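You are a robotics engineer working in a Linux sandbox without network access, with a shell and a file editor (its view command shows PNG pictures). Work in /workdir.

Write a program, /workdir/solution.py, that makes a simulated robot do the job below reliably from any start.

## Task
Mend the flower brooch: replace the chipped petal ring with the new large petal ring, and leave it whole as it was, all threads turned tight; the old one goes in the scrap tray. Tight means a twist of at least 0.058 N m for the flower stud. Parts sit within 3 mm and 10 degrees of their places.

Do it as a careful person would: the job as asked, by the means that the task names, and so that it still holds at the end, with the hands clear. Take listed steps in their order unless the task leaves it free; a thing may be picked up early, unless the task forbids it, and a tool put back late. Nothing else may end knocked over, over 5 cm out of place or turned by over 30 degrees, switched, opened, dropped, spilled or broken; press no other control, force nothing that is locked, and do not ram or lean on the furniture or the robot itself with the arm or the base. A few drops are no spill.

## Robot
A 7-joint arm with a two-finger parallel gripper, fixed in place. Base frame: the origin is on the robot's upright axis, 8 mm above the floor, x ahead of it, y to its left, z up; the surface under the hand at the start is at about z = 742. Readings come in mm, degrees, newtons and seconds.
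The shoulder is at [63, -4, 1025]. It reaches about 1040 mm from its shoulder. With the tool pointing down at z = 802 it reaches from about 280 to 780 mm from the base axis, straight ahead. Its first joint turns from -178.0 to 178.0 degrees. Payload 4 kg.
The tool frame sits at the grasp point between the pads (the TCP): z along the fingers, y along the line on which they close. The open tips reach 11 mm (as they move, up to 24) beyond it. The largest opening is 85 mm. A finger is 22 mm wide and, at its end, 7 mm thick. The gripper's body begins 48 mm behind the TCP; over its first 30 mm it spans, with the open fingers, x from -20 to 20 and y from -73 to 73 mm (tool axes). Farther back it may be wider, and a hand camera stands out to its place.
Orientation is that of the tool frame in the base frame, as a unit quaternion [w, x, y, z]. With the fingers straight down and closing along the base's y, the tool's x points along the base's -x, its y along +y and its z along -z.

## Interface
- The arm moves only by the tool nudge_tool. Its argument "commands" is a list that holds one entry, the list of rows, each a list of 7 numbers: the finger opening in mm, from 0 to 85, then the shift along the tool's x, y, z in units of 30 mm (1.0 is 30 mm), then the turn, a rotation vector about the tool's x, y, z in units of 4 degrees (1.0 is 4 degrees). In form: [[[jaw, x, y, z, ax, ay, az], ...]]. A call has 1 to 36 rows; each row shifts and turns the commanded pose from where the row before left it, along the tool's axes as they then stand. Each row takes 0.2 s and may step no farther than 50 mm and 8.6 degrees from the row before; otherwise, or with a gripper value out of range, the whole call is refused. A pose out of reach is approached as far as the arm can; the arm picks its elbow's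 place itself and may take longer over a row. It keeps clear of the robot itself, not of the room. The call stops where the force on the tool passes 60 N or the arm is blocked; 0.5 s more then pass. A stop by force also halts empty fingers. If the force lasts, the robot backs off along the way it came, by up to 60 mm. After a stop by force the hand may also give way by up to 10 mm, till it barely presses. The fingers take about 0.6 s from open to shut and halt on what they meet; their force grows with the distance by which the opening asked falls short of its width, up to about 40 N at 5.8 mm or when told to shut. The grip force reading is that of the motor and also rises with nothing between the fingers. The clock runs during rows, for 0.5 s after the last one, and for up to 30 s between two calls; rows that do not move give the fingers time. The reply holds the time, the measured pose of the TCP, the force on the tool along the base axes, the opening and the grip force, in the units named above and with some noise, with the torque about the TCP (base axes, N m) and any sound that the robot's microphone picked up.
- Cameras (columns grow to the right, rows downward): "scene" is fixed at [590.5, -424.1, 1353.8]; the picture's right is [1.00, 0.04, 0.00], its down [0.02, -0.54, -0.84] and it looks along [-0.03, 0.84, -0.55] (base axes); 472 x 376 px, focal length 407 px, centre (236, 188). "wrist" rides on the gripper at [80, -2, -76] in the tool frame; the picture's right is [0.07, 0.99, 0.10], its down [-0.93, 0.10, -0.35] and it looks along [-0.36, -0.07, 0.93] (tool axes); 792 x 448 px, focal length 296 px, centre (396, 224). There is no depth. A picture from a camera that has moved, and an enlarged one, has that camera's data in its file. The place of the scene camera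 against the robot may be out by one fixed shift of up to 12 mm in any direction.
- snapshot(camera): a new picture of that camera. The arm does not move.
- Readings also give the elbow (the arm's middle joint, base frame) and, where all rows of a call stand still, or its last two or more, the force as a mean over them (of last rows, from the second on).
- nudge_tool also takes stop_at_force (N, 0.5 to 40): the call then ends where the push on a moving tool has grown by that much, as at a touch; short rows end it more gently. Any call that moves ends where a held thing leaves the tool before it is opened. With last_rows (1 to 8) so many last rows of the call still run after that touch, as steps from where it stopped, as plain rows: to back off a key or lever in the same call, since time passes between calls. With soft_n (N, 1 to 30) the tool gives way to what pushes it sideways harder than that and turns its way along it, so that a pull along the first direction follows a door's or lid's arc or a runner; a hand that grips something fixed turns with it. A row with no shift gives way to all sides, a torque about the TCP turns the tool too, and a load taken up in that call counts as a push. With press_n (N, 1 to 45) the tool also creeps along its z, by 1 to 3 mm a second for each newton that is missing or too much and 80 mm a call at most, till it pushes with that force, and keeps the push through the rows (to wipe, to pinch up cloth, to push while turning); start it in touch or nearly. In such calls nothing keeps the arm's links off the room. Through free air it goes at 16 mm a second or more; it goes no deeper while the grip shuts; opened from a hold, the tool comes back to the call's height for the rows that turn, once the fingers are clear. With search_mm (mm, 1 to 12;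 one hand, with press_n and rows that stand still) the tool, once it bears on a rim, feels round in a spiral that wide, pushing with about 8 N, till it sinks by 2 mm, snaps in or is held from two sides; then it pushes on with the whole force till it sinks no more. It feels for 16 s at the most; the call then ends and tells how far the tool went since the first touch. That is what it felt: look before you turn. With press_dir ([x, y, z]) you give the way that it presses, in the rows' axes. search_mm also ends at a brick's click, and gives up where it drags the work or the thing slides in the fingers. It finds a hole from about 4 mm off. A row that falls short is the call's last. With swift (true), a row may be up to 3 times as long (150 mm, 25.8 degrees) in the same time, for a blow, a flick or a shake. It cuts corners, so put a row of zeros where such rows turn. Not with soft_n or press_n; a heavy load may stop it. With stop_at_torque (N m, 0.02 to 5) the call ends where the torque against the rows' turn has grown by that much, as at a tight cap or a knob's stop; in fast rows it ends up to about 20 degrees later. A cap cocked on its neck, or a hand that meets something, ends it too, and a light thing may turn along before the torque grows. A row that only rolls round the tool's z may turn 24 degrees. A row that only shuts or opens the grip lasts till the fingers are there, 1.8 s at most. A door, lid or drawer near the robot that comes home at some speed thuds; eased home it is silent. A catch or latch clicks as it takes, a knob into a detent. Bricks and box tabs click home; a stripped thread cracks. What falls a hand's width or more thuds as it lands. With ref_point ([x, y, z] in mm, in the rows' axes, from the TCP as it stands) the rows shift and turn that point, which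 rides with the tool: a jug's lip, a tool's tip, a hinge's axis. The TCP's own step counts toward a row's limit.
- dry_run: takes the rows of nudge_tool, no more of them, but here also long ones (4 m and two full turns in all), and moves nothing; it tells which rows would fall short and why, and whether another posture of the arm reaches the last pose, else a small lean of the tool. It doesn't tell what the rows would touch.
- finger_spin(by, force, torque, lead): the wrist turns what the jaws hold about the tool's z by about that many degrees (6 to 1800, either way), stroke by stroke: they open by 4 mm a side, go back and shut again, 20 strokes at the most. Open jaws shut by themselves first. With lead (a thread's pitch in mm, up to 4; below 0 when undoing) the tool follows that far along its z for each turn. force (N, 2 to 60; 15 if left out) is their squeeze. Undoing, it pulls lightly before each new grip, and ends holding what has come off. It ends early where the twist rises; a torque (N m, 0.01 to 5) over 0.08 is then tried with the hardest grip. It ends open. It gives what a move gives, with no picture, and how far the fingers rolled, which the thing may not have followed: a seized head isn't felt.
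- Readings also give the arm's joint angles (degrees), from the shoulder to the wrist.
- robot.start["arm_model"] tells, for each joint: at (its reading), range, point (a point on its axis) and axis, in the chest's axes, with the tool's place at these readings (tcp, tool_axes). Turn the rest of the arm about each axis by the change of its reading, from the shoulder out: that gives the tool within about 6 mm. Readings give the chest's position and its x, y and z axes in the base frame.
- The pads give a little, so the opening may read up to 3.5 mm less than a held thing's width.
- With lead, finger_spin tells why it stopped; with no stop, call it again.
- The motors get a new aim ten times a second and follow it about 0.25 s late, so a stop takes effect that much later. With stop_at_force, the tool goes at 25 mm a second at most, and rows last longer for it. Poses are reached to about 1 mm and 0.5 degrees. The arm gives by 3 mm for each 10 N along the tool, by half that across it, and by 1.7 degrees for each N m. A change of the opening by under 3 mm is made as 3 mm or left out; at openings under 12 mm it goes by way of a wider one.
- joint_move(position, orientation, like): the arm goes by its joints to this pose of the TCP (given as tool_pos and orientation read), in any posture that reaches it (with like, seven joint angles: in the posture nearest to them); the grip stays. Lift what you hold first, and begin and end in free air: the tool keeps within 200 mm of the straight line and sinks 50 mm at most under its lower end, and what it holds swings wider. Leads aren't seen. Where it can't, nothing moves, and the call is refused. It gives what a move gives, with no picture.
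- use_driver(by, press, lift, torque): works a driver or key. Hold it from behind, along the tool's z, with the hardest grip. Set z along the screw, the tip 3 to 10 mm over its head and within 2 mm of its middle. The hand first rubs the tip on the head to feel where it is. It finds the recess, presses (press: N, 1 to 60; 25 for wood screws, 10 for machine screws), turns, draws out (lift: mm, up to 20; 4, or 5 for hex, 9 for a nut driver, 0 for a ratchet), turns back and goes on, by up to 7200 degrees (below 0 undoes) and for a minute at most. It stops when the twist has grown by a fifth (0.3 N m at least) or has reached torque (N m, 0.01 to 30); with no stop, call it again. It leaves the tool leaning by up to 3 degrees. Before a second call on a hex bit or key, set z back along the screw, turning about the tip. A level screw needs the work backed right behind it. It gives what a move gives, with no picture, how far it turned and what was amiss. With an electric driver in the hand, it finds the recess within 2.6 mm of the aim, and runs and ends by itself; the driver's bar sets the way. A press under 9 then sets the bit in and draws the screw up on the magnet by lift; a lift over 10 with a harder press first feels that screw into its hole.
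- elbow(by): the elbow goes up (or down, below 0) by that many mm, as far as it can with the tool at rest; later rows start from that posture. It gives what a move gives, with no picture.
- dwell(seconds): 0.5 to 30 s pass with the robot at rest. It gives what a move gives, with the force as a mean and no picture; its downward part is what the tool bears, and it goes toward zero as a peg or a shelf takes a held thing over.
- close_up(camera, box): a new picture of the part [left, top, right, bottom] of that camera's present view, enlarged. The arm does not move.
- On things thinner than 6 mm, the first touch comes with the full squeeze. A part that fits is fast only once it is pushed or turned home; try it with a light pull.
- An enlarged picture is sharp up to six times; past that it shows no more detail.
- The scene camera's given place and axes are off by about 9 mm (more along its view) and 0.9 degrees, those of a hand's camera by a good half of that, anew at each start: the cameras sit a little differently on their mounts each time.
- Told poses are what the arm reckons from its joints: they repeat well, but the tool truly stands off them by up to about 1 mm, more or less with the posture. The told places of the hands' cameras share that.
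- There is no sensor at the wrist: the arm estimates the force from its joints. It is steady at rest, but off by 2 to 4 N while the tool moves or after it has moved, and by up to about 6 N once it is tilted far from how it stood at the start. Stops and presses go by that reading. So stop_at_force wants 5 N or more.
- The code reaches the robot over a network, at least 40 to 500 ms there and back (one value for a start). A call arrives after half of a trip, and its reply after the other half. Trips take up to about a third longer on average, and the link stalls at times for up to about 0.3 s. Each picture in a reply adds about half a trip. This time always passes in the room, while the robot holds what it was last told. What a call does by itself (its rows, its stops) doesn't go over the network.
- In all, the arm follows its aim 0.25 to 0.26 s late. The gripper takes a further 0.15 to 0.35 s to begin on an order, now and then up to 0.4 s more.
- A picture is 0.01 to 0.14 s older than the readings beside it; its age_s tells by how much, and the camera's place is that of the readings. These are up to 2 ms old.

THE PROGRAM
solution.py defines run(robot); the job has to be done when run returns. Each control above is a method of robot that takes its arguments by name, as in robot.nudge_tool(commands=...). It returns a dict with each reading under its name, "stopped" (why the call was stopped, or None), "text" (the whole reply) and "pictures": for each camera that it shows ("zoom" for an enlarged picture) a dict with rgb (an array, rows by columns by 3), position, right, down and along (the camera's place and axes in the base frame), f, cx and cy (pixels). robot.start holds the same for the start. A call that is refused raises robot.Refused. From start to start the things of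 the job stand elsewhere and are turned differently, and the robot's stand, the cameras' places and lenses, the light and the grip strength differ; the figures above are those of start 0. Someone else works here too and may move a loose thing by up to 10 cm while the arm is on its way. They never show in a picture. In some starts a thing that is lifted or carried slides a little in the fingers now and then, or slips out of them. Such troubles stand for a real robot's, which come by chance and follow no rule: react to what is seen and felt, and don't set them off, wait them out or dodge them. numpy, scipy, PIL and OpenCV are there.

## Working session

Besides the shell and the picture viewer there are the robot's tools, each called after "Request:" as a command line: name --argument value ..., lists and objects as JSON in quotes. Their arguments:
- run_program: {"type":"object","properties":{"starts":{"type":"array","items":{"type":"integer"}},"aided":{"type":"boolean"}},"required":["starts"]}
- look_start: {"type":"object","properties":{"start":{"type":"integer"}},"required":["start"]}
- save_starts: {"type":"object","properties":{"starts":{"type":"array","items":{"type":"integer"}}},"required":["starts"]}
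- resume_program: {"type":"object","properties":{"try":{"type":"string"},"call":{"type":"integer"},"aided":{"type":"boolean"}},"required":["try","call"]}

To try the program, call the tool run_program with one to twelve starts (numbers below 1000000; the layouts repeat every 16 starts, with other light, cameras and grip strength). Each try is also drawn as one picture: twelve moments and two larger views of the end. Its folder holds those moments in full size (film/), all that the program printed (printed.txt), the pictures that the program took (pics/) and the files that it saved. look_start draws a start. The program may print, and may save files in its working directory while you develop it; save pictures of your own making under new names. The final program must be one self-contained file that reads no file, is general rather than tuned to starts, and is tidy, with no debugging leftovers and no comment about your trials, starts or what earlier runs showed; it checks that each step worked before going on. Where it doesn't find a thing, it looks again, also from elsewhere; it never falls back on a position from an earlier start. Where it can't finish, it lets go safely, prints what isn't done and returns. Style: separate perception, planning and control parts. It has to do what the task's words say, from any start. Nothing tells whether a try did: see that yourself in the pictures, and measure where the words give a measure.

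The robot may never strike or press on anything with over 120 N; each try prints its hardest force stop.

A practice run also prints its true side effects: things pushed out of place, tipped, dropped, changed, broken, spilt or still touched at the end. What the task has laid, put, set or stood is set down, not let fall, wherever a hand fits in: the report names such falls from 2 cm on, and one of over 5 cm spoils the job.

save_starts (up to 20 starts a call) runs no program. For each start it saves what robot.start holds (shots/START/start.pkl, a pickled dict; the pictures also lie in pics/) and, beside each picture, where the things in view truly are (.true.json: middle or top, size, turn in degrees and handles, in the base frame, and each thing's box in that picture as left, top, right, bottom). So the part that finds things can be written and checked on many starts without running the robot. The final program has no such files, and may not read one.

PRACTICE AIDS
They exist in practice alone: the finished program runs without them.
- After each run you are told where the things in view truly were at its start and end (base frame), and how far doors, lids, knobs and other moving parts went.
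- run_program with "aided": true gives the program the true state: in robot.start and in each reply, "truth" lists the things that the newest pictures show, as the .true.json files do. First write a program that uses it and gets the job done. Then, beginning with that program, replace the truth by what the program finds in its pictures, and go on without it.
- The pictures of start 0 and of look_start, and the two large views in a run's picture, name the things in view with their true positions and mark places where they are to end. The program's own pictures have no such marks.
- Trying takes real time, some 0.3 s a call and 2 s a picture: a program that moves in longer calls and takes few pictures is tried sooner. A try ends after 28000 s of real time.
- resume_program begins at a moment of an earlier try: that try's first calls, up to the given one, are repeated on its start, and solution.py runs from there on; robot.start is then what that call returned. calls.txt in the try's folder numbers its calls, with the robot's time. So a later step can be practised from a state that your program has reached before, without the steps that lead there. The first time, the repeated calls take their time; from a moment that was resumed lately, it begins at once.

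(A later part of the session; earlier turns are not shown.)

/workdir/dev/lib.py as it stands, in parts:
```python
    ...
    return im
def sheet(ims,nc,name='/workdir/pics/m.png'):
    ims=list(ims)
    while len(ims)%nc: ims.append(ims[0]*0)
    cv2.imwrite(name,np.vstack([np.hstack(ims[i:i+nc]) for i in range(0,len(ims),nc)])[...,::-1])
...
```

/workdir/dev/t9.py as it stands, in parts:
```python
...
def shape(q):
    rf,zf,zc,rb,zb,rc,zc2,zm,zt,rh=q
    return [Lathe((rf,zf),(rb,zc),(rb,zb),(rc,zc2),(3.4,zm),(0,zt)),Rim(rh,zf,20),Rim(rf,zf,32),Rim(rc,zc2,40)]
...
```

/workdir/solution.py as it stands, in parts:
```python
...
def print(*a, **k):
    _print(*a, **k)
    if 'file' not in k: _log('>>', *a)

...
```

```bash
cd /workdir && cat src/40_fit.py src/60_find.py
```

```text
class Map:
    """A view laid flat on a level plane: a square round `middle`, `step` mm to a cell."""

    def __init__(self, view, middle, radius, step):
        self.step, half = step, int(radius / step)
        x, y = np.meshgrid(*[np.arange(-half, half + 1) * step] * 2)
        self.points = middle + np.stack([x, y, 0 * x], -1)
        self.seen = view.sees(self.points)
        smooth = cv2.GaussianBlur(view.lab, (0, 0), min(0.4 * step * view.pixels_per_mm(middle), 5))
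        self.lab = cv2.remap(smooth, view.project(self.points).astype(np.float32), None, cv2.INTER_LINEAR,
                             borderMode=cv2.BORDER_REPLICATE)


def gradients(lab):
    return (cv2.Sobel(lab, cv2.CV_32F, *order, scale=1 / 8) for order in ((1, 0), (0, 1)))


def edge_field(lab, seen, spread):
    """Edge directions as doubled angles (cos, sin); their length is near 1 at every clear edge."""
    gx, gy = gradients(lab)
    cos, sin, power = (cv2.GaussianBlur(a.sum(2), (0, 0), spread)
                       for a in (gx * gx - gy * gy, 2 * gx * gy, gx * gx + gy * gy))
    floor = 4 * np.median(power[seen]) + 0.1 if seen.any() else 1.0
    return (np.stack([cos, sin], -1) * (seen / (power + floor))[..., None]).astype(np.float32)


def doubled_normals(tangents):
    x, y = unit(tangents).T
    return np.stack([y * y - x * x, -2 * x * y], -1)


@dataclass
class Model:
    """A shape at its present size, with the pieces of other things that stand in front of it."""
    shape: list
    size: float = 1.0
    cover: tuple = ()

    def contour(self, view, pose):
        """The visible contour in the model's own frame."""
        points, tangents = outline(self.shape, pose.inverse().apply(view.camera.p) / self.size, self.cover)
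        seen = view.sees(pose.apply(points * self.size))
        return points[seen] * self.size, tangents[seen]


def peaks(scores, count, spacing):
    """The highest values of an array that lie `spacing` cells apart, with their cells."""
    scores = scores.astype(np.float32)
    for _ in range(count):
        row, column = np.unravel_index(scores.argmax(), scores.shape)
        yield float(scores[row, column]), (row, column)
        cv2.circle(scores, (int(column), int(row)), int(spacing), float(scores.min()), -1)


def best_first(hits):
    return sorted(hits, key=lambda hit: -hit[0])


def search(view, model, poses, radius, step=0.6, count=1):
    """Slides poses that lie over one another sideways by up to `radius`; gives the best (score, pose)."""
    found, maps, eye = [], {}, view.camera.p
    for pose in poses:
        points, tangents = outline(model.shape, pose.inverse().apply(eye) / model.size, model.cover)
        points = pose.apply(points * model.size)
        z = 3 * round(points[:, 2].mean() / 3)
        flat, ahead = (eye + (p - eye) * (z - eye[2]) / (p - eye)[:, 2:]
                       for p in (points, points + tangents @ pose.R.T))
        cells = np.round((flat - pose.p)[:, :2] / step).astype(int)
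        half = np.abs(cells).max()
        if z not in maps:
            plane = Map(view, at_height(pose.p, z), radius + half * step, step)
            maps[z] = plane, edge_field(plane.lab, plane.seen, 1.0), level_distance(plane.points, pose.p) < radius
        plane, edges, allowed = maps[z]
        kernel = np.zeros((2 * half + 1, 2 * half + 1, 2), np.float32)
        np.add.at(kernel, (cells[:, 1] + half, cells[:, 0] + half), doubled_normals((ahead - flat)[:, :2]))
        scores = sum(cv2.filter2D(edges[..., k], -1, kernel[..., k], borderType=cv2.BORDER_CONSTANT) for k in (0, 1))
        found += [(score, Pose(at_height(plane.points[cell], pose.p[2]), pose.R))
                  for score, cell in peaks(scores * allowed / len(cells), count, 15 / step)]
    best = []
    for score, pose in best_first(found):
        if len(best) < count and all(level_distance(pose.p, other.p) > 15 for _, other in best):
            best.append((score, pose))
    return best


def nearest_edges(view, points, tangents, reach):
    """Looks across the contour for edges: their pixels, normals (mm per pixel) and weights."""
    pixels = view.project(points)
    along = unit(view.project(points + 0.1 * tangents) - pixels)
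    across = along[:, ::-1] * [1, -1]
    density = view.pixels_per_mm(points.mean(0))
    span = max(3, round(reach * density))
    steps = np.arange(-span - 2, span + 3)
    lines = pixels[:, None] + steps[:, None] * across[:, None]
    profiles = np.mean([view.colours(lines + s * density * along[:, None]) for s in (-0.3, 0, 0.3)], axis=0)
    slope = np.linalg.norm(profiles[:, 2:] - profiles[:, :-2], axis=2) / 2
    before, middle, after = slope[:, :-2], slope[:, 1:-1], slope[:, 2:]
    merit = middle * (middle >= np.maximum(before, after)) * np.exp(-(steps[2:-2] / span) ** 2)
    pick = np.arange(len(points)), merit.argmax(1)
    shift = 0.5 * (before - after)[pick] / np.minimum((before + after - 2 * middle)[pick], -1e-6)
    offsets = steps[2:-2][pick[1]] + np.clip(shift, -0.5, 0.5)
    return pixels + offsets[:, None] * across, across / density, merit[pick] ** 2 / (merit[pick] ** 2 + 3)


def adjust(sightings, place, spreads, reaches, start=None):
    """Finds the numbers that lay models on the edges in their views.

    `sightings` holds (view, model) pairs; place(numbers, i) gives the camera, the pose and the
    change of size for sighting i; `spreads` tells how far from 0 each number may lie.
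    """
    numbers = np.zeros(len(spreads)) if start is None else np.array(start, float)
    for reach in reaches:
        normal = np.diag(1 / np.square(spreads))
        pull = normal @ numbers
        for i, (view, model) in enumerate(sightings):
            view.camera, pose, size = place(numbers, i)
            points, tangents = model.contour(view, pose)
            if len(points) < 8:
                continue
            edges, across, weights = nearest_edges(view, pose.apply(points * size), tangents @ pose.R.T, reach)

            def misfit(trial):
                camera, pose, size = place(trial, i)
                return np.sum((view.project(pose.apply(points * size), camera) - edges) * across, 1)

            errors = misfit(numbers)
            slopes = np.array([(misfit(numbers + d) - errors) / 0.01 for d in 0.01 * np.eye(len(numbers))])
            weighted = slopes * weights / (1 + (errors / (0.3 * reach)) ** 2) / 0.25 ** 2
            normal, pull = normal + weighted @ slopes.T, pull + weighted @ errors
        numbers = numbers - np.linalg.solve(normal, pull)
    return numbers


def fit(views, model, pose, spreads, grain=0.6):
    """The pose near the given one at which the model fits all views."""
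    numbers = adjust([(view, model) for view in views], lambda n, i: (views[i].camera, pose.nudged(n), 1.0),
                     spreads, grain * np.array([3, 3, 2.5, 2.5, 1.7, 1.7, 1.2, 1.2]))
    return pose.nudged(numbers)


@functools.lru_cache(8)
def picture_edges(view, spread):
    return edge_field(view.lab, np.ones(view.lab.shape[:2], bool), spread)


def agreement(view, model, pose):
    """From 0 to 1: how much of the model's contour lies along edges of the picture."""
    points, tangents = model.contour(view, pose)
    if len(points) < 20:
        return 0.0
    pixels = view.project(pose.apply(points))
    edges = picture_edges(view, max(0.7, round(0.6 * view.pixels_per_mm(pose.p)) / 4))
    columns, rows = np.round(pixels).astype(int).T
    wanted = doubled_normals(view.project(pose.apply(points + 0.1 * tangents)) - pixels)
    return float(np.mean(np.sum(edges[rows, columns] * wanted, 1)))


def coverage(view, model, pose):
    """From 0 to 1: how much of the detail within a convex model's silhouette lies along its contour."""
    pixels = np.round(view.project(pose.apply(model.contour(view, pose)[0]))).astype(np.int32)
    left, top, width, height = cv2.boundingRect(pixels)
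    inside, along = np.zeros((2, height, width), np.uint8)
    cv2.fillConvexPoly(inside, cv2.convexHull(pixels) - np.int32([left, top]), 1)
    for x, y in pixels.tolist():
        cv2.circle(along, (x - left, y - top), round(0.6 * view.pixels_per_mm(pose.p)), 1, -1)
    gx, gy = gradients(view.lab[top:top + height, left:left + width])
    detail = np.sum(gx * gx + gy * gy, -1) * inside
    return float(np.sum(detail * along) / (np.sum(detail) + 1e-6))


# --------------------------------------------------------------------------- perception: finding things

def in_reach(point):
    return 230 < math.hypot(*point[:2]) < 860


def share(view, points, colour):
    """The share of these points that the view shows in this colour."""
    return float(np.mean(colour(view.colours(view.project(points))) & view.sees(points)))


def blueness(view, vise):
    """How much bluer or greener than grey the foot of a vise at this pose shows."""
    return -np.percentile(view.colours(view.project(vise.apply(wreath(40, 12, 24))))[:, 1:].sum(1), 35)


def vise_feet(view):
    """Places on the desk that look like the round, blue foot of the vise, the likeliest first."""
    poses = [upright(view.on_level(view.centre, ROUGH_DESK + dz)) for dz in (0, 12)]
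    hits = [(score + 0.015 * min(blueness(view, pose), 25), pose.p)
            for score, pose in search(view, Model(VISE_SHAPE[:1]), poses, 650, 2.5, 12)]
    return [point for score, point in best_first(hits) if score > 0.5 and in_reach(point)]


def find_blossom(view, near):
    """The small ring under its stud, near this point."""
    poses = [upright(near + dz * UP, yaw) for dz in (-12, -6, 0, 6, 12, 18) for yaw in np.arange(0, PETAL, 5)]
    score, pose = search(view, Model(SMALL_SHAPE, 1.0, STUD_COVER), poses, 35)[0]
    return pose if score > 0.45 and share(view, pose.apply(SMALL_RING.skin), is_pale) > 0.5 else None


def camera_correction(numbers):
    return upright([0, 0, 0]).nudged(numbers)


CAMERA_SPREADS = np.array([5, 5, 5, 0.5, 0.5, 0.5])


def calibrate_roughly(views, blossoms):
    """How the wrist camera sits off its told place (six numbers), and where the blossom is."""
    pixels = [view.project(blossom.p) for view, blossom in zip(views, blossoms)]

    def misfit(numbers):
        correction, point = camera_correction(numbers), numbers[6:]
        errors = [view.project(point, view.told @ correction) - pixel for view, pixel in zip(views, pixels)]
        weights = [[1 / (0.4 * view.pixels_per_mm(blossoms[0].p))] for view in views]
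        return np.r_[np.ravel(np.multiply(errors, weights)), numbers[:6] / CAMERA_SPREADS,
                     (point[2] - ROUGH_DESK - SMALL_RING.seat) / 15]

    return np.split(least_squares(misfit, np.r_[np.zeros(6), blossoms[-1].p]).x, [6])


def calibrate(views, blossoms):
    """From views of the whole brooch: the wrist camera's correction and the bench."""
    camera, middle = calibrate_roughly(views, blossoms)
    blossom, model = upright(middle, blossoms[-1].yaw), Model(SMALL_SHAPE, 1.0, STUD_COVER)

    def place(numbers, i):
        pose = blossom.shifted(numbers[6:9]).rolled(numbers[9])
        return views[i].told @ camera_correction(numbers), pose, 1 + numbers[10] / 100

    numbers = adjust([(view, model) for view in views], place, [*CAMERA_SPREADS, 3, 3, 3, 5, 3],
                     (2, 1.5, 1, 1, 0.7, 0.7, 0.5), np.r_[camera, np.zeros(5)])
    _, blossom, model.size = place(numbers, 0)
    if min(agreement(view, model, blossom) for view in views) < 0.45:
        raise Setback("the views of the brooch disagree")
    vise = blossom.shifted(-SMALL_RING.seat * model.size * UP)
    vise = max((vise.rolled(a) for a in PETALS), key=lambda pose: sum(leafiness(v, pose) for v in views))
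    bench = Bench(model.size, vise)
    bench.places = {part: bench.seat(part) for part in (OLD_RING, SMALL_RING, STUD)}
    return camera_correction(numbers), bench


def leafiness(view, vise):
    tips = [radius * heading(leaf + a) + 60 * UP for leaf in LEAVES for a in (-7, 0, 7) for radius in (29, 33)]
    return share(view, vise.apply(tips), is_green)


def find_vise(view, bench, radius):
    """The vise, within `radius` of where it was."""
    _, pose = search(view, Model(VISE_SHAPE[:1], bench.size), [bench.vise], radius, 1.0)[0]
    turns = sorted(np.arange(-180, 180, 4), key=abs)
    pose = max((pose.rolled(a) for a in turns), key=lambda turned: round(2 * leafiness(view, turned), 1))
    covered = bench.on_post(OLD_RING) or bench.on_post(NEW_RING)
    model = Model(VISE_SHAPE, bench.size, BLOSSOM_COVER if covered else ())
    pose = fit([view], model, pose, [3, 3, 0.01, 0.01, 0.01, 8])
    return pose if agreement(view, model, pose) > (0.5 if blueness(view, pose) > -10 else 0.7) else None


def still_there(view, bench):
    """Whether the foot of the vise shows where it was."""
    return agreement(view, Model(VISE_SHAPE[:1], bench.size, (*VISE_SHAPE[1:], *BLOSSOM_COVER)), bench.vise) > 0.3


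def find_box(view, bench, sides, near, radius):
    """A grey, rectangular thing on the desk: the tray or the holder."""
    model, least = Model([Frame(*sides)], bench.size), 0.68 if sides == TRAY_SIZE else 0.55
    poses = [upright(at_height(near, bench.desk), yaw) for yaw in np.arange(0, 90 if sides[0] == sides[1] else 180, 3)]
    for score, pose in search(view, model, poses, radius, 2.0, 3):
        if score > least and in_reach(pose.p) and share(view, pose.apply(wreath(0.35 * sides[1], 11, 24)), is_pale) > 0.5:
            return fit([view], model, pose, [2, 2, 0.01, 0.01, 0.01, 2], 1.2)
    return None


def attitudes(part, tilts):
    """Orientations of a part that is tipped by these angles in any direction."""
    yaws = [0] if part is STUD else np.arange(0, PETAL, 5)
    return [turn(tilt * heading(way)) @ turn(yaw * UP) for tilt in tilts for yaw in yaws
            for way in np.linspace(0, 360, 1 + round(23 * math.sin(math.radians(tilt))), endpoint=False)]


def looks_like(view, part, pose):
    return share(view, pose.apply(part.skin), part.colour) > 0.6


def could_lie(bench, part, pose):
    """Whether there is room for a part at this pose, and something to bear it."""
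    height = pose.p[2] - bench.desk
    if any(np.linalg.norm(pose.p - place.p) < 4 for other, place in bench.places.items() if other is not part):
        return False
    if level_distance(pose.p, bench.vise.p) < 10:
        return (STUD.seat - 4 if part is STUD else 60) < height / bench.size < 105
    return in_reach(pose.p) and -4 < height < (100 if level_distance(pose.p, bench.vise.p) < 50 else 45)


def is_other_part(view, bench, part, pose):
    """Whether what shows at this pose is another part, such as a ring's hub in place of the stud."""
    if pose.p[2] > bench.desk + 55:
        return part in (OLD_RING, NEW_RING) and bench.on_post(OLD_RING if part is NEW_RING else NEW_RING)
    others = np.reshape([place.p for other, place in bench.places.items() if other is not part], (-1, 3))
    if np.any(np.linalg.norm(view.project(others) - view.project(pose.p), axis=1) < 12 * view.pixels_per_mm(pose.p)):
        return True
    rings = (NEW_RING, SMALL_RING) if part is STUD else ()
    return any(search(view, bench.model(ring), [Pose(pose.p, R) for R in attitudes(ring, (0, 180))], 7)[0][0] > 0.45
               for ring in rings)


def spot_part(view, bench, part, near, radius):
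    """Rough poses at which a part may be, as (score, pose) with the likeliest first."""
    turns = attitudes(part, (0, part.upset))
    poses = [Pose(at_height(near, bench.desk + part.height / 2 + dz), R) for dz in (0, HOLDER_SIZE[2]) for R in turns]
    hits = search(view, bench.model(part), poses, radius, 0.6 if radius < 80 or part is STUD else 1.0, 6)
    if level_distance(near, bench.vise.p) < radius:
        poses = [Pose(bench.seat(part).p + dz * UP, R) for dz in (-8, 0, 8) for R in turns]
        hits += search(view, bench.model(part), poses, 36)
    return [(score, pose) for score, pose in best_first(hits) if score > part.doubt[0] - 0.12
            and could_lie(bench, part, pose) and looks_like(view, part, pose) and not is_other_part(view, bench, part, pose)]


def meeting_point(views, points):
    """Where the lines of sight through these points meet, or the nearest place to the points."""
    normal, pull = 0, 0
    for view, point in zip(views, points):
        ray = unit(point - view.camera.p)
        across = np.eye(3) - 0.995 * np.outer(ray, ray)
        normal, pull = normal + across, pull + across @ point
    return np.linalg.solve(normal, pull)


def likeness(view, bench, part, pose):
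    """How well a view shows a part at about this pose. The stud is nearly round, so its inner detail counts too."""
    model = bench.model(part)
    pose = fit([view], model, pose, [0.15, 0.15, 0.15, 0.5, 0.5, 0.5], part.grain)
    score = agreement(view, model, pose) * looks_like(view, part, pose)
    if part is STUD and score > 0:
        score *= 0.5 + 0.65 * coverage(view, Model([*STUD_SHAPE, *STUD_BEADS], bench.size), pose)
    return score


def rival_attitudes(part):
    """Groups of orientations to try, the likeliest first."""
    if part is STUD:
        return np.array_split(attitudes(part, range(0, 181, 15)), 24)
    return [attitudes(part, tilts) for tilts in ((0, 14), (180, 166), (28,), (90,), (45, 150))]


def measure_part(views, bench, part, guess):
    """The pose of a part that lies near the guess; of a ring's like turns, the one nearest to it."""
    model, best_score, best = bench.model(part), 0.0, None
    like_guess = [guess.R @ R for R in attitudes(part, (0,))]
    trials = [(like_guess, 6, 0.03), *((turns, 6, 0.07) for turns in rival_attitudes(part))]
    for turns, play, handicap in [(like_guess, 0.1, 0), *trials] if part is STUD else trials:
        poses = [Pose(guess.p + dz * UP, R) for dz in (0, -5, 5) for R in turns]
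        hits = [search(view, model, poses, 14, part.grain)[0][1] for view in views]
        pose = Pose(meeting_point(views, [hit.p for hit in hits]), hits[-1].R)
        pose = fit(views, model, pose, [3, 3, 3, play, play, play], part.grain)
        scores = [likeness(view, bench, part, pose) for view in views]
        score = (min(scores) + scores[-1]) / 2 - handicap
        if score > best_score and min(scores) > 0.45:
            best_score, best = score, pose
        if best_score > part.doubt[1]:
            break
    if best_score < part.doubt[0]:
        return None
    roll = (guess.inverse() @ best).yaw
    return best.rolled(-roll if part is STUD else wrap(roll, PETAL) - roll)


def measure_at_rest(views, bench, part, guess):
    """Like measure_part, for a part that is not held. Of a stud on the post only the height is in doubt."""
    if part is not STUD or not bench.at_post(guess):
        return measure_part(views, bench, part, guess)
    starts = [bench.seat(STUD).shifted(dz * UP) for dz in np.arange(-3, 7, 1.5)]
    poses = [fit(views, bench.model(STUD), start, [0.1, 0.1, 3, 0.01, 0.01, 0.01], STUD.grain) for start in starts]
    score, pose = best_first([(np.mean([likeness(view, bench, STUD, p) for view in views]), p) for p in poses])[0]
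    return pose if score > 0.48 else None


def measure_covered_ring(views, bench, ring):
    """The pose of a ring in the whole brooch, where the parts over it hide its middle."""
    model = Model(ring.shape, bench.size, STUD_COVER if ring is SMALL_RING else SMALL_RING_COVER)
    poses = [bench.places[ring].rolled(roll) for roll in np.arange(-21, 24, 3)]
    pose = fit(views, model, search(views[0], model, poses, 3)[0][1], [1, 1, 1, 2, 2, 4])
    return pose if min(agreement(view, model, pose) for view in views) > 0.4 else None


def bare_desk(plane, vise):
    """Which cells of a map show wood like that round the vise, thin streaks of grain included."""
    distance = level_distance(plane.points, vise.p)
    around = plane.seen & (distance > 60) & (distance < 140)
    if not around.any():
        return around
    wood = np.median(plane.lab[around], axis=0)
    gx, gy = gradients(plane.lab)
    bare = tinted(hue(wood), 16, 0.45 * chroma(wood))(plane.lab) & (np.sum(gx * gx + gy * gy, -1) < 16) & plane.seen
    _, labels = cv2.connectedComponents((~bare).astype(np.uint8))
    thick = cv2.distanceTransform((~bare).astype(np.uint8), cv2.DIST_L2, 5) * plane.step > 6
    return ~np.isin(labels, labels[thick])


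def free_desk(views, vise):
    """Points of the desk round the vise, and how far each is from anything that is not bare desk."""
    planes = [Map(view, vise.p, 280, 2) for view in views]
    bare = np.any([bare_desk(plane, vise) for plane in planes], axis=0)
    room = cv2.distanceTransform(bare.astype(np.uint8), cv2.DIST_L2, 5) * planes[0].step
    return planes[0].points.reshape(-1, 3), room.ravel()
```

```bash
cd /workdir && cat old/src_v2/*.py > solution.py && python3 -m py_compile solution.py && rm -rf __pycache__ && wc -l solution.py
```

```text
1567 solution.py
```

Request:
run_program --starts '[1000,1001,1002,1003]'

```text
start 1000: the program ran to its end; ended at 1315 s after 418 calls; force stops 0; side effects: none; picture: runs/028_start1000/film.png
truly, at the start (base frame, mm): brooch vise middle [445.0, 297.0, 787.0], turned -12.0 degrees; large petal ring middle [648.0, 165.0, 748.0], turned -80.0 degrees; small petal ring middle [445.0, 297.0, 820.0], turned -12.0 degrees; flower stud middle [445.0, 297.0, 832.0], turned -12.0 degrees; chipped petal ring middle [445.0, 297.0, 812.0], turned -12.0 degrees; brooch scrap top [349.0, 428.0, 747.0], turned -17.0 degrees
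truly, at the end (base frame, mm): brooch vise middle [444.0, 297.0, 787.0], turned -12.0 degrees; large petal ring middle [445.0, 297.0, 812.0], turned -56.0 degrees; small petal ring middle [445.0, 297.0, 820.0], turned 33.0 degrees; flower stud middle [444.0, 297.0, 832.0], turned 107.0 degrees; chipped petal ring middle [350.0, 428.0, 752.0], turned 107.0 degrees; brooch scrap top [349.0, 428.0, 747.0], turned -17.0 degrees; scrap tray middle [349.0, 428.0, 753.0], turned -17.0 degrees; petal holder middle [655.0, 262.0, 751.0], turned -47.0 degrees
truly, parts that move: label printer print button slides from 0 (shut) to 2 (open) mm: -0 at the start, -0 to -0 on the way, -0 at the end; label printer power button slides from 0 (shut) to 2 (open) mm: -0 at the start, -0 to -0 on the way, -0 at the end; label printer lid turns from 0 (shut) to 100 (open) degrees: -0 at the start, -0 to -0 on the way, -0 at the end
The brooch is mended and the chipped ring is in the scrap tray.

start 1001: the program ran to its end; ended at 826 s after 294 calls; force stops 0; side effects: none; picture: runs/028_start1001/film.png
truly, at the start (base frame, mm): brooch vise middle [488.0, 478.0, 787.0], turned -31.0 degrees; large petal ring middle [594.0, 212.0, 750.0], turned 142.0 degrees; small petal ring middle [488.0, 478.0, 819.0], turned -31.0 degrees; flower stud middle [488.0, 478.0, 830.0], turned -31.0 degrees; chipped petal ring middle [488.0, 478.0, 811.0], turned -31.0 degrees; brooch scrap top [343.0, 570.0, 748.0], turned -33.0 degrees
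truly, at the end (base frame, mm): brooch vise middle [488.0, 478.0, 787.0], turned -30.0 degrees; large petal ring middle [487.0, 478.0, 811.0], turned -166.0 degrees; small petal ring middle [487.0, 478.0, 819.0], turned -31.0 degrees; flower stud middle [488.0, 478.0, 830.0], turned -9.0 degrees; chipped petal ring middle [344.0, 569.0, 754.0], turned -67.0 degrees; brooch scrap top [343.0, 570.0, 748.0], turned -33.0 degrees; scrap tray middle [343.0, 570.0, 755.0], turned -33.0 degrees; petal holder middle [650.0, 382.0, 752.0], turned -74.0 degrees; label printer print button middle [688.0, 743.0, 832.0], slid to -0.0 (shut 0.0, open 2.0); leaflet middle [828.0, 606.0, 939.0], turned -43.0 degrees; label printer power button middle [639.0, 789.0, 832.0], slid to -0.0 (shut 0.0, open 2.0); label printer middle [677.0, 779.0, 787.0], turned -43.0 degrees; label printer lid middle [715.0, 819.0, 842.0], turned to -0.0 degrees (shut 0.0, open 100.0)
truly, parts that move: label printer print button slides from 0 (shut) to 2 (open) mm: -0 at the start, -0 to -0 on the way, -0 at the end; label printer lid turns from 0 (shut) to 100 (open) degrees: -0 at the start, -0 to -0 on the way, -0 at the end; label printer power button slides from 0 (shut) to 2 (open) mm: -0 at the start, -0 to -0 on the way, -0 at the end; seal embosser handle turns from 0 (shut) to 18 (open) degrees: -0 at the start, -0 to -0 on the way, -0 at the end
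The brooch is mended and the chipped ring is in the scrap tray.

start 1002: the program ran to its end; ended at 737 s after 262 calls; force stops 0; side effects: none; picture: runs/028_start1002/film.png
truly, at the start (base frame, mm): brooch vise middle [557.0, 323.0, 797.0], turned -4.0 degrees; large petal ring middle [649.0, 152.0, 769.0], turned -137.0 degrees; small petal ring middle [557.0, 323.0, 830.0], turned -4.0 degrees; flower stud middle [557.0, 323.0, 842.0], turned -164.0 degrees; chipped petal ring middle [557.0, 323.0, 822.0], turned -4.0 degrees; brooch scrap top [387.0, 395.0, 757.0], turned -82.0 degrees; petal holder middle [624.0, 167.0, 762.0], turned -61.0 degrees
truly, at the end (base frame, mm): brooch vise middle [557.0, 324.0, 797.0], turned -4.0 degrees; large petal ring middle [558.0, 324.0, 822.0], turned -140.0 degrees; small petal ring middle [558.0, 323.0, 830.0], turned -4.0 degrees; flower stud middle [557.0, 324.0, 842.0], turned 12.0 degrees; chipped petal ring middle [387.0, 398.0, 763.0], turned 107.0 degrees; brooch scrap top [387.0, 395.0, 757.0], turned -82.0 degrees; petal holder middle [624.0, 167.0, 762.0], turned -61.0 degrees; scrap tray middle [387.0, 395.0, 764.0], turned -82.0 degrees; label printer print button middle [770.0, 558.0, 841.0], slid to -0.0 (shut 0.0, open 2.0); leaflet middle [898.0, 415.0, 948.0], turned -51.0 degrees; label printer power button middle [727.0, 611.0, 841.0], slid to -0.0 (shut 0.0, open 2.0); label printer middle [763.0, 595.0, 796.0], turned -51.0 degrees; label printer lid middle [806.0, 630.0, 851.0], turned to -0.0 degrees (shut 0.0, open 100.0); label roll middle [805.0, 629.0, 797.0], turned -141.0 degrees
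truly, parts that move: label printer print button slides from 0 (shut) to 2 (open) mm: -0 at the start, -0 to -0 on the way, -0 at the end; label printer power button slides from 0 (shut) to 2 (open) mm: -0 at the start, -0 to -0 on the way, -0 at the end; label printer lid turns from 0 (shut) to 100 (open) degrees: -0 at the start, -0 to -0 on the way, -0 at the end
The brooch is mended and the chipped ring is in the scrap tray.

start 1003: the program ran to its end; ended at 821 s after 281 calls; force stops 0; side effects: none; picture: runs/028_start1003/film.png
truly, at the start (base frame, mm): brooch vise middle [552.0, 254.0, 793.0], turned 1.0 degrees; large petal ring middle [738.0, 128.0, 765.0], turned 56.0 degrees; small petal ring middle [552.0, 254.0, 827.0], turned 1.0 degrees; flower stud middle [552.0, 254.0, 840.0], turned 112.0 degrees; chipped petal ring middle [552.0, 254.0, 819.0], turned 1.0 degrees; brooch scrap top [419.0, 399.0, 753.0], turned -41.0 degrees; scrap tray middle [419.0, 399.0, 759.0], turned -41.0 degrees
truly, at the end (base frame, mm): brooch vise middle [552.0, 254.0, 793.0], turned 1.0 degrees; large petal ring middle [552.0, 254.0, 819.0], turned 93.0 degrees; small petal ring middle [552.0, 254.0, 827.0], turned 1.0 degrees; flower stud middle [552.0, 254.0, 839.0], turned 52.0 degrees; chipped petal ring middle [418.0, 400.0, 758.0], turned -32.0 degrees; brooch scrap top [419.0, 399.0, 753.0], turned -41.0 degrees; scrap tray middle [419.0, 399.0, 759.0], turned -41.0 degrees; petal holder middle [766.0, 157.0, 757.0], turned -78.0 degrees; leaflet middle [942.0, 439.0, 943.0], turned -46.0 degrees
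truly, parts that move: label printer power button slides from 0 (shut) to 2 (open) mm: -0 at the start, -0 to -0 on the way, -0 at the end; label printer lid turns from 0 (shut) to 100 (open) degrees: -0 at the start, -0 to -0 on the way, -0 at the end; label printer print button slides from 0 (shut) to 2 (open) mm: -0 at the start, -0 to -0 on the way, -0 at the end; code scanner power button slides from 0 (shut) to 2 (open) mm: -0 at the start, -0 to -0 on the way, -0 at the end
The brooch is mended and the chipped ring is in the scrap tray.
```

```bash
cd /workdir && cat runs/028_start1000/printed.txt; awk '{print $2}' runs/028_start1000/calls.txt | sort | uniq -c; head -5 runs/028_start1000/calls.txt; grep -n spin runs/028_start1000/calls.txt | cut -c1-200
```

```text
The brooch is mended and the chipped ring is in the scrap tray.
      1 1.2
      1 1.5
      1 1001.2
      1 1003.4
      1 1003.7
      1 1005.3
      1 1007.1
      1 1009.9
      1 1011.5
      1 1013.3
      1 1013.7
      1 1016.0
      1 1018.2
      1 1018.5
      1 1021.1
      1 1022.4
      1 1022.8
      1 1024.5
      1 1025.7
      1 1027.0
      1 1028.2
      1 1030.6
      1 1032.5
      1 1035.7
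      1 1036.1
      1 1037.6
      1 1039.5
      1 1039.8
      1 1041.9
      1 1043.1
      1 1043.5
      1 1044.0
      1 1045.6
      1 1046.9
      1 1048.1
      1 1049.3
      1 1050.6
      1 1055.6
      1 1057.2
      1 1059.1
      1 1059.4
      1 1060.9
      1 1062.9
      1 1063.2
      1 1065.8
      1 1067.4
      1 1067.8
      1 1069.8
      1 1071.1
      1 1072.3
      1 1073.5
      1 1076.0
      1 1077.6
      1 1080.8
      1 1081.2
      1 1083.5
      1 1086.9
      1 1087.2
      1 1093.7
      1 1094.9
      1 1095.3
      1 1095.8
      1 1097.3
      1 1098.6
      1 1099.8
      1 11.8
      1 1101.1
      1 1102.3
      1 1103.6
      1 1105.6
      1 1115.3
      1 1117.2
      1 1118.6
      1 1119.0
      1 1121.2
      1 1121.5
      1 1128.4
      1 1129.6
      1 1130.8
      1 1132.2
      1 1133.5
      1 1135.9
      1 12.3
      1 1200.2
      1 1202.0
      1 1205.6
      1 1206.0
      1 1208.3
      1 1208.6
      1 1215.5
      1 1216.7
      1 1218.0
      1 1219.2
      1 1220.5
      1 1222.9
      1 1281.3
      1 1283.1
      1 1284.4
      1 1286.2
      1 1286.5
      1 1288.8
      1 1289.2
      1 1292.0
      1 1292.3
      1 1294.8
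      1 1295.1
      1 1300.1
      1 1301.8
      1 1302.1
      1 1304.6
      1 1309.5
      1 1309.8
      1 1311.5
      1 1311.8
      1 1314.4
      1 14.2
      1 14.5
      1 152.6
      1 154.5
      1 162.5
      1 164.6
      1 164.9
      1 167.2
      1 167.6
      1 169.8
      1 171.1
      1 172.4
      1 173.7
      1 174.9
      1 176.2
      1 178.6
      1 19.7
      1 20.0
      1 23.2
      1 23.5
      1 240.7
      1 242.5
      1 250.6
      1 252.6
      1 253.0
      1 255.2
      1 255.5
      1 257.8
      1 259.0
      1 260.3
      1 261.5
      1 262.8
      1 264.0
      1 266.4
      1 28.9
      1 29.2
      1 294.5
      1 295.8
      1 299.0
      1 299.4
      1 3.0
      1 3.3
      1 308.0
      1 310.5
      1 312.7
      1 313.1
      1 314.7
      1 316.5
      1 319.3
      1 320.9
      1 322.8
      1 323.1
      1 325.4
      1 327.6
      1 328.0
      1 330.3
      1 331.6
      1 331.9
      1 334.1
      1 335.4
      1 336.6
      1 337.8
      1 339.0
      1 34.2
      1 34.5
      1 340.4
      1 342.8
      1 344.5
      1 347.8
      1 348.1
      1 349.8
      1 352.6
      1 354.9
      1 355.2
      1 356.8
      1 358.6
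      1 361.6
      1 363.2
      1 365.1
      1 365.4
      1 367.7
      1 369.6
      1 370.0
      1 372.6
      1 373.8
      1 374.1
      1 375.9
      1 377.1
      1 378.4
      1 379.6
      1 38.9
      1 382.0
      1 383.9
      1 387.1
      1 387.5
      1 389.3
      1 39.3
      1 393.1
      1 393.4
      1 398.3
      1 400.5
      1 400.9
      1 402.5
      1 404.3
      1 407.3
      1 408.9
      1 410.8
      1 411.1
      1 413.6
      1 418.2
      1 418.6
      1 419.6
      1 421.6
      1 423.2
      1 423.6
      1 425.4
      1 426.6
      1 427.9
      1 429.1
      1 43.6
      1 431.5
      1 433.8
      1 437.0
      1 437.3
      1 439.7
      1 44.0
      1 444.6
      1 444.9
      1 447.0
      1 448.2
      1 448.6
      1 449.1
      1 450.7
      1 451.9
      1 453.2
      1 454.4
      1 46.4
      1 46.8
      1 461.0
      1 462.6
      1 464.5
      1 464.9
      1 466.6
      1 468.9
      1 469.2
      1 471.4
      1 473.1
      1 473.5
      1 475.8
      1 477.0
      1 478.2
      1 479.5
      1 481.9
      1 483.6
      1 486.8
      1 487.1
      1 489.5
      1 49.0
      1 491.9
      1 492.3
      1 494.3
      1 495.8
      1 496.1
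      1 496.6
      1 498.2
      1 499.5
      1 500.7
      1 502.0
      1 506.8
      1 508.4
      1 510.2
      1 510.5
      1 512.1
      1 513.9
      1 514.3
      1 517.0
      1 518.6
      1 518.9
      1 521.1
      1 522.4
      1 523.7
      1 525.0
      1 527.6
      1 529.2
      1 532.5
      1 532.9
      1 535.2
      1 538.7
      1 539.0
      1 545.5
      1 546.7
      1 547.1
      1 547.6
      1 549.2
      1 550.4
      1 551.6
      1 552.8
      1 554.1
      1 555.4
      1 557.4
      1 56.8
      1 567.1
      1 569.0
      1 57.2
      1 570.4
      1 570.8
      1 573.1
      1 573.4
      1 580.4
      1 581.6
      1 582.9
      1 584.1
      1 585.4
      1 587.8
      1 652.3
      1 654.2
      1 655.4
      1 659.0
      1 659.4
      1 66.2
      1 66.6
      1 661.7
      1 662.1
      1 669.0
      1 670.3
      1 671.5
      1 672.8
      1 674.0
      1 676.4
      1 733.3
      1 735.1
      1 736.4
      1 738.6
      1 738.9
      1 741.3
      1 741.6
      1 744.4
      1 744.8
      1 747.2
      1 747.5
      1 752.6
      1 754.2
      1 754.6
      1 757.2
      1 762.0
      1 762.3
      1 764.0
      1 764.4
      1 766.2
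      1 766.5
      1 768.8
      1 769.2
      1 77.0
      1 77.3
      1 771.5
      1 772.8
      1 774.0
      1 775.2
      1 776.5
      1 777.7
      1 780.2
      1 80.3
      1 80.6
      1 83.0
      1 84.4
      1 842.0
      1 843.8
      1 85.8
      1 851.9
      1 853.9
      1 854.3
      1 856.6
      1 856.9
      1 859.2
      1 860.4
      1 861.7
      1 862.9
      1 864.2
      1 865.4
      1 867.9
      1 87.0
      1 88.2
      1 90.7
      1 930.3
      1 932.1
      1 940.1
      1 942.2
      1 942.6
      1 944.9
      1 945.2
      1 947.5
      1 948.8
      1 950.0
      1 951.2
      1 952.5
      1 953.8
      1 955.0
      1 957.5
      1 985.5
      1 986.7
      1 990.0
      1 990.3
      1 998.7
1 1.2 s dwell
2 1.5 s snapshot
3 3.0 s nudge_tool
4 3.3 s snapshot
5 11.8 s joint_move
38:38 152.6 s finger_spin
52:52 240.7 s finger_spin
66:66 294.5 s finger_spin
219:219 567.1 s finger_spin
231:231 652.3 s finger_spin
244:244 733.3 s finger_spin
274:274 842.0 s finger_spin
288:288 930.3 s finger_spin
303:303 985.5 s finger_spin
375:375 1115.3 s finger_spin
387:387 1200.2 s finger_spin
399:399 1281.3 s finger_spin
```

View /workdir/runs/028_start1000/film.png

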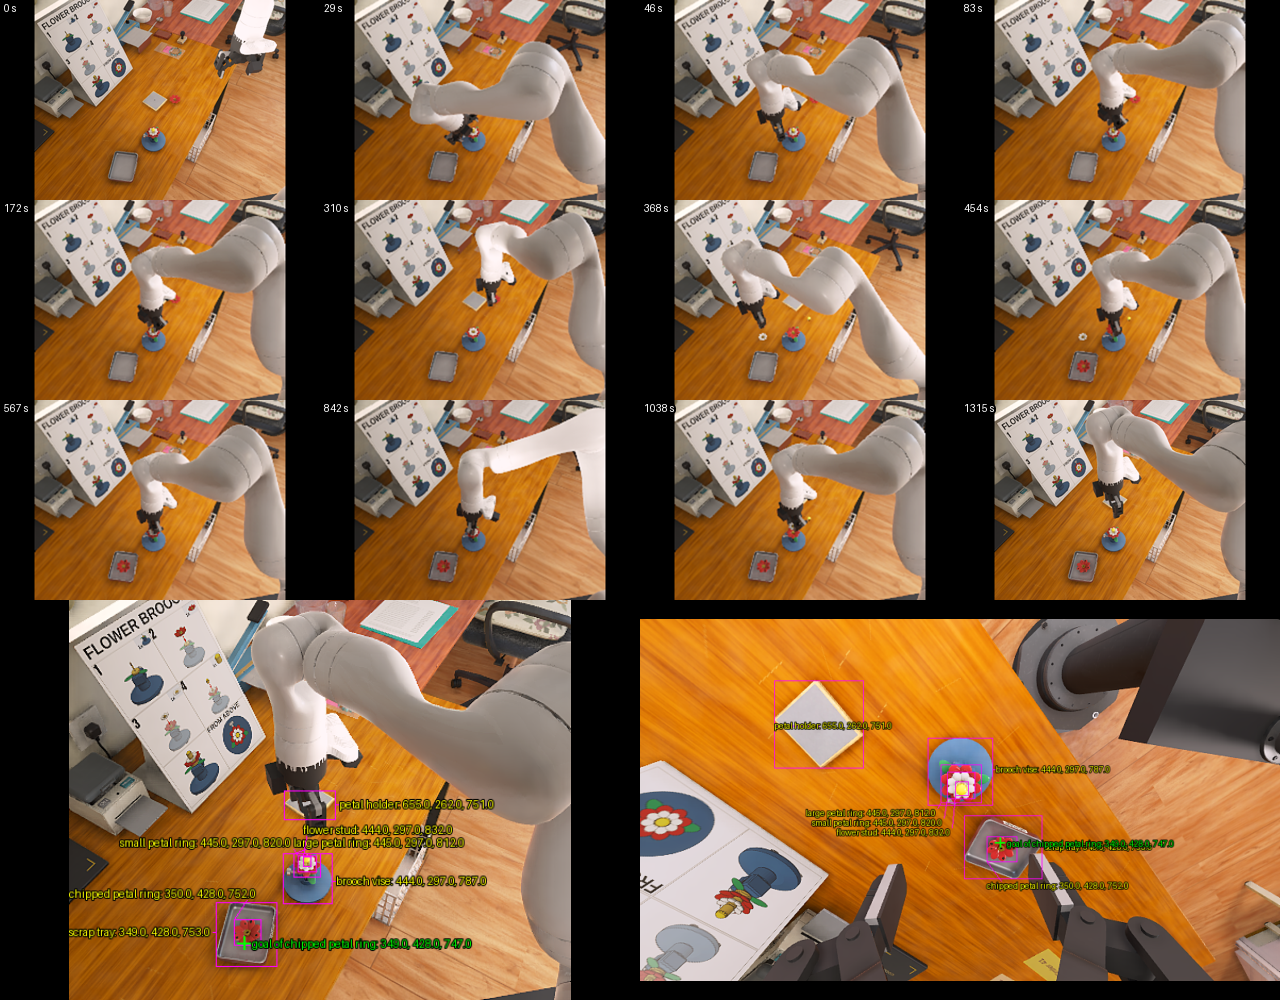

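```bash
cd /workdir && sed -n 244,266p runs/028_start1000/calls.txt; ls runs/028_start1000/pics | tail -75 | head -30; cat > dev/x7.py <<'E'

def run(robot):
    r=robot.snapshot(camera="wrist")
    for x in r.get('truth') or []:
        if 'centre' in x: print(x['name'], x['centre'], x['yaw'], x['tilt'])
E
cp dev/x7.py solution.py
```

```text
244 733.3 s finger_spin
245 735.1 s nudge_tool
246 736.4 s nudge_tool
247 738.6 s nudge_tool
248 738.9 s close_up
249 741.3 s nudge_tool
250 741.6 s close_up
251 744.4 s nudge_tool
252 744.8 s snapshot
253 747.2 s nudge_tool
254 747.5 s close_up
255 752.6 s nudge_tool
256 754.2 s nudge_tool
257 754.6 s close_up
258 757.2 s nudge_tool
259 762.0 s nudge_tool
260 762.3 s close_up
261 764.0 s nudge_tool
262 764.4 s close_up
263 766.2 s nudge_tool
264 766.5 s close_up
265 768.8 s nudge_tool
266 769.2 s close_up
283_wrist.png
285_zoom.json
285_zoom.png
288_zoom.json
288_zoom.png
291_zoom.json
291_zoom.png
293_zoom.json
293_zoom.png
295_zoom.json
295_zoom.png
297_zoom.json
297_zoom.png
311_zoom.json
311_zoom.png
313_zoom.json
313_zoom.png
326_zoom.json
326_zoom.png
328_zoom.json
328_zoom.png
341_zoom.json
341_zoom.png
345_zoom.json
345_zoom.png
351_zoom.json
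351_zoom.png
354_zoom.json
354_zoom.png
357_zoom.json
```

Request:
resume_program --try "028_start1000" --call 262 --aided true

```text
start 1000: the program ran to its end; ended at 765 s after 1 calls; force stops 0; side effects: none; picture: runs/029_start1000/film.png
truly, at the start (base frame, mm): brooch vise middle [445.0, 297.0, 787.0], turned -12.0 degrees; large petal ring middle [648.0, 165.0, 748.0], turned -80.0 degrees; small petal ring middle [445.0, 297.0, 820.0], turned -12.0 degrees; flower stud middle [445.0, 297.0, 832.0], turned -12.0 degrees; chipped petal ring middle [445.0, 297.0, 812.0], turned -12.0 degrees; brooch scrap top [349.0, 428.0, 747.0], turned -17.0 degrees
truly, at the end (base frame, mm): brooch vise middle [445.0, 297.0, 787.0], turned -12.0 degrees; large petal ring middle [445.0, 297.0, 812.0], turned -56.0 degrees; small petal ring middle [444.0, 297.0, 820.0], turned 54.0 degrees; flower stud middle [445.0, 297.0, 832.0], turned 47.0 degrees; chipped petal ring middle [350.0, 428.0, 752.0], turned 107.0 degrees; brooch scrap top [349.0, 428.0, 747.0], turned -17.0 degrees; scrap tray middle [349.0, 428.0, 753.0], turned -17.0 degrees; petal holder middle [655.0, 262.0, 751.0], turned -47.0 degrees
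truly, parts that move: label printer print button slides from 0 (shut) to 2 (open) mm: -0 at the start, -0 to -0 on the way, -0 at the end; label printer power button slides from 0 (shut) to 2 (open) mm: -0 at the start, -0 to -0 on the way, -0 at the end; label printer lid turns from 0 (shut) to 100 (open) degrees: -0 at the start, -0 to -0 on the way, -0 at the end
brooch vise [445.0, 297.0, 787.0] -12.0 0
large petal ring [445.0, 297.0, 812.0] -56.0 0
small petal ring [444.0, 297.0, 820.0] 54.0 0
flower stud [445.0, 297.0, 832.0] 47.0 0
chipped petal ring [350.0, 428.0, 752.0] 107.0 0
scrap tray [349.0, 428.0, 753.0] -17.0 0
petal holder [655.0, 262.0, 751.0] -47.0 0
```

```bash
cd /workdir && sed -n 184,246p runs/028_start1000/calls.txt | tr '\n' ';'; echo; ls runs/028_start1000/pics/*.png | sed 's/.*\///' | tr '\n' ' '; cat runs/028_start1000/pics/283_wrist.json
```

```text
184 499.5 s nudge_tool;185 500.7 s nudge_tool;186 502.0 s nudge_tool;187 506.8 s nudge_tool;188 508.4 s nudge_tool;189 510.2 s nudge_tool;190 510.5 s close_up;191 512.1 s nudge_tool;192 513.9 s nudge_tool;193 514.3 s close_up;194 517.0 s nudge_tool;195 518.6 s nudge_tool;196 518.9 s close_up;197 521.1 s nudge_tool;198 522.4 s nudge_tool;199 523.7 s nudge_tool;200 525.0 s nudge_tool;201 527.6 s nudge_tool;202 529.2 s nudge_tool;203 532.5 s nudge_tool;204 532.9 s close_up;205 535.2 s nudge_tool;206 538.7 s nudge_tool;207 539.0 s close_up;208 545.5 s nudge_tool;209 546.7 s nudge_tool;210 547.1 s close_up;211 547.6 s close_up;212 549.2 s nudge_tool;213 550.4 s nudge_tool;214 551.6 s nudge_tool;215 552.8 s nudge_tool;216 554.1 s nudge_tool;217 555.4 s nudge_tool;218 557.4 s nudge_tool;219 567.1 s finger_spin;220 569.0 s nudge_tool;221 570.4 s nudge_tool;222 570.8 s close_up;223 573.1 s nudge_tool;224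 573.4 s close_up;225 580.4 s nudge_tool;226 581.6 s nudge_tool;227 582.9 s nudge_tool;228 584.1 s nudge_tool;229 585.4 s nudge_tool;230 587.8 s nudge_tool;231 652.3 s finger_spin;232 654.2 s nudge_tool;233 655.4 s nudge_tool;234 659.0 s nudge_tool;235 659.4 s close_up;236 661.7 s nudge_tool;237 662.1 s close_up;238 669.0 s nudge_tool;239 670.3 s nudge_tool;240 671.5 s nudge_tool;241 672.8 s nudge_tool;242 674.0 s nudge_tool;243 676.4 s nudge_tool;244 733.3 s finger_spin;245 735.1 s nudge_tool;246 736.4 s nudge_tool;
000_scene.png 000_wrist.png 002_wrist.png 004_scene.png 007_wrist.png 009_zoom.png 012_zoom.png 014_zoom.png 017_zoom.png 020_zoom.png 022_zoom.png 025_zoom.png 028_zoom.png 032_wrist.png 035_wrist.png 038_zoom.png 040_zoom.png 055_zoom.png 057_zoom.png 071_zoom.png 074_zoom.png 086_zoom.png 091_zoom.png 097_zoom.png 101_zoom.png 104_zoom.png 115_zoom.png 119_zoom.png 125_zoom.png 129_zoom.png 132_zoom.png 141_zoom.png 144_wrist.png 147_zoom.png 154_zoom.png 157_zoom.png 158_wrist.png 161_zoom.png 170_zoom.png 173_zoom.png 176_zoom.png 177_zoom.png 186_zoom.png 189_zoom.png 192_zoom.png 201_zoom.png 204_zoom.png 207_zoom.png 208_zoom.png 217_zoom.png 220_zoom.png 223_zoom.png 231_zoom.png 235_zoom.png 238_zoom.png 239_zoom.png 251_zoom.png 253_zoom.png 265_zoom.png 267_zoom.png 279_zoom.png 281_zoom.png 283_wrist.png 285_zoom.png 288_zoom.png 291_zoom.png 293_zoom.png 295_zoom.png 297_zoom.png 311_zoom.png 313_zoom.png 326_zoom.png 328_zoom.png 341_zoom.png 345_zoom.png 351_zoom.png 354_zoom.png 357_zoom.png 365_zoom.png 369_zoom.png 372_zoom.png 373_zoom.png 382_zoom.png 385_zoom.png 388_zoom.png 396_zoom.png 399_zoom.png 403_zoom.png 404_zoom.png 415_zoom.png 417_zoom.png 428_zoom.png 430_zoom.png 442_zoom.png 444_zoom.png 446_wrist.png 448_zoom.png 451_zoom.png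 454_zoom.png 456_zoom.png {"position": [369.6, 393.1, 982.3], "right": [-0.8893, -0.4569, 0.0203], "down": [-0.4128, 0.8212, 0.394], "along": [-0.1967, 0.342, -0.9188], "f": 265.6, "cx": 396.0, "cy": 224.0, "age_s": 0.043}
```

```bash
cd /workdir && cat > dev/sh.py <<'E'
import sys,cv2,numpy as np,glob
run=sys.argv[1]; ims=[]
for n in sys.argv[2:]:
    f=glob.glob(f'/workdir/runs/{run}/pics/{int(n):03d}_*.png')[0]
    im=cv2.imread(f); s=330/max(im.shape[:2]); im=cv2.resize(im,None,fx=s,fy=s,interpolation=cv2.INTER_AREA)
    c=np.zeros((330,330,3),np.uint8); c[:im.shape[0],:im.shape[1]]=im; cv2.putText(c,n,(4,18),0,0.6,(255,255,255),2); ims.append(c)
while len(ims)%4: ims.append(np.zeros_like(ims[0]))
cv2.imwrite('/workdir/pics/m.png',np.vstack([np.hstack(ims[i:i+4]) for i in range(0,len(ims),4)]))
E
python3 dev/sh.py 028_start1000 217 235 251 253 265 267 279 281
```

```text
(no output)
```

View /workdir/pics/m.png

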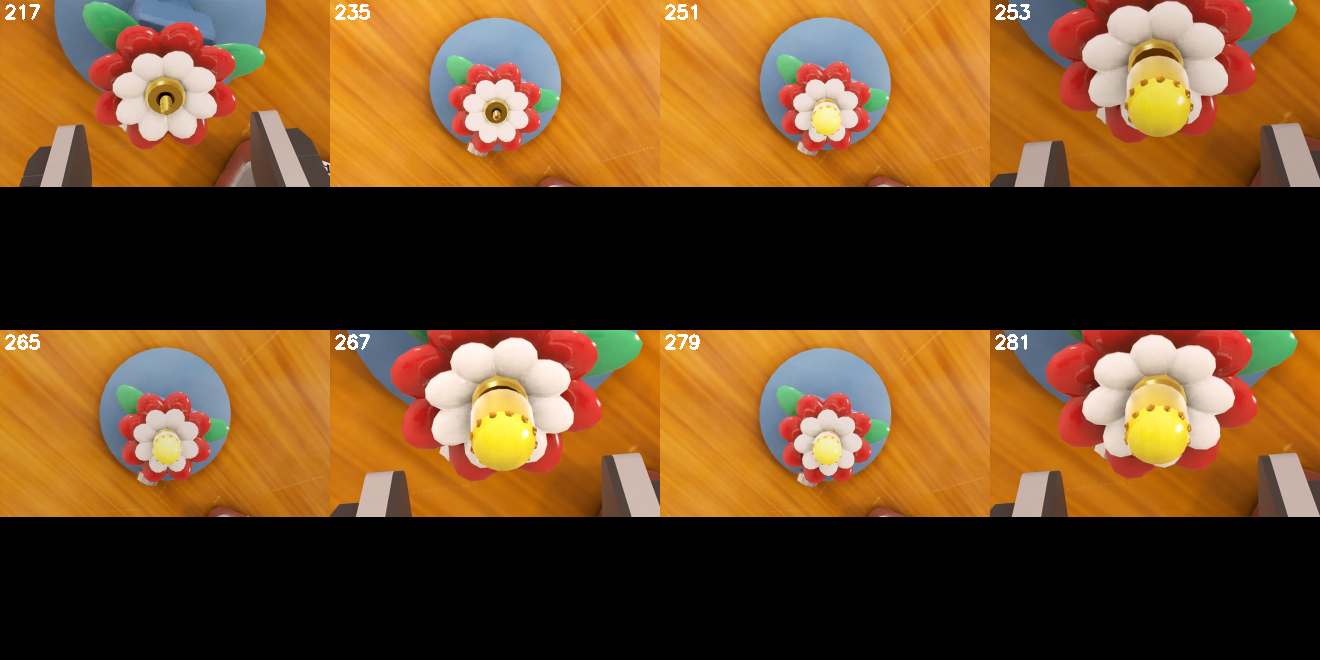

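```bash
cd /workdir && cat > dev/x7.py <<'E'
def show(r):
    print([r.get(k) for k in ('time','tool_pos','orientation','ft_force','grip_width','joint angles','fingers rolled','strokes','stopped')])
    print([(x['name'][:5], x['centre'], x['yaw'], x['tilt']) for x in r.get('truth') or [] if 'centre' in x and x['name'][:5] in('small','flowe')])
def run(robot):
    show(robot.start); show(robot.snapshot(camera="wrist"))
    r=robot.finger_spin(by=1800, lead=0.7, force=15, torque=0.11); show(r); print(r['text'])
    show(robot.snapshot(camera="wrist"))
E
cp dev/x7.py solution.py
```

```text
(no output)
```

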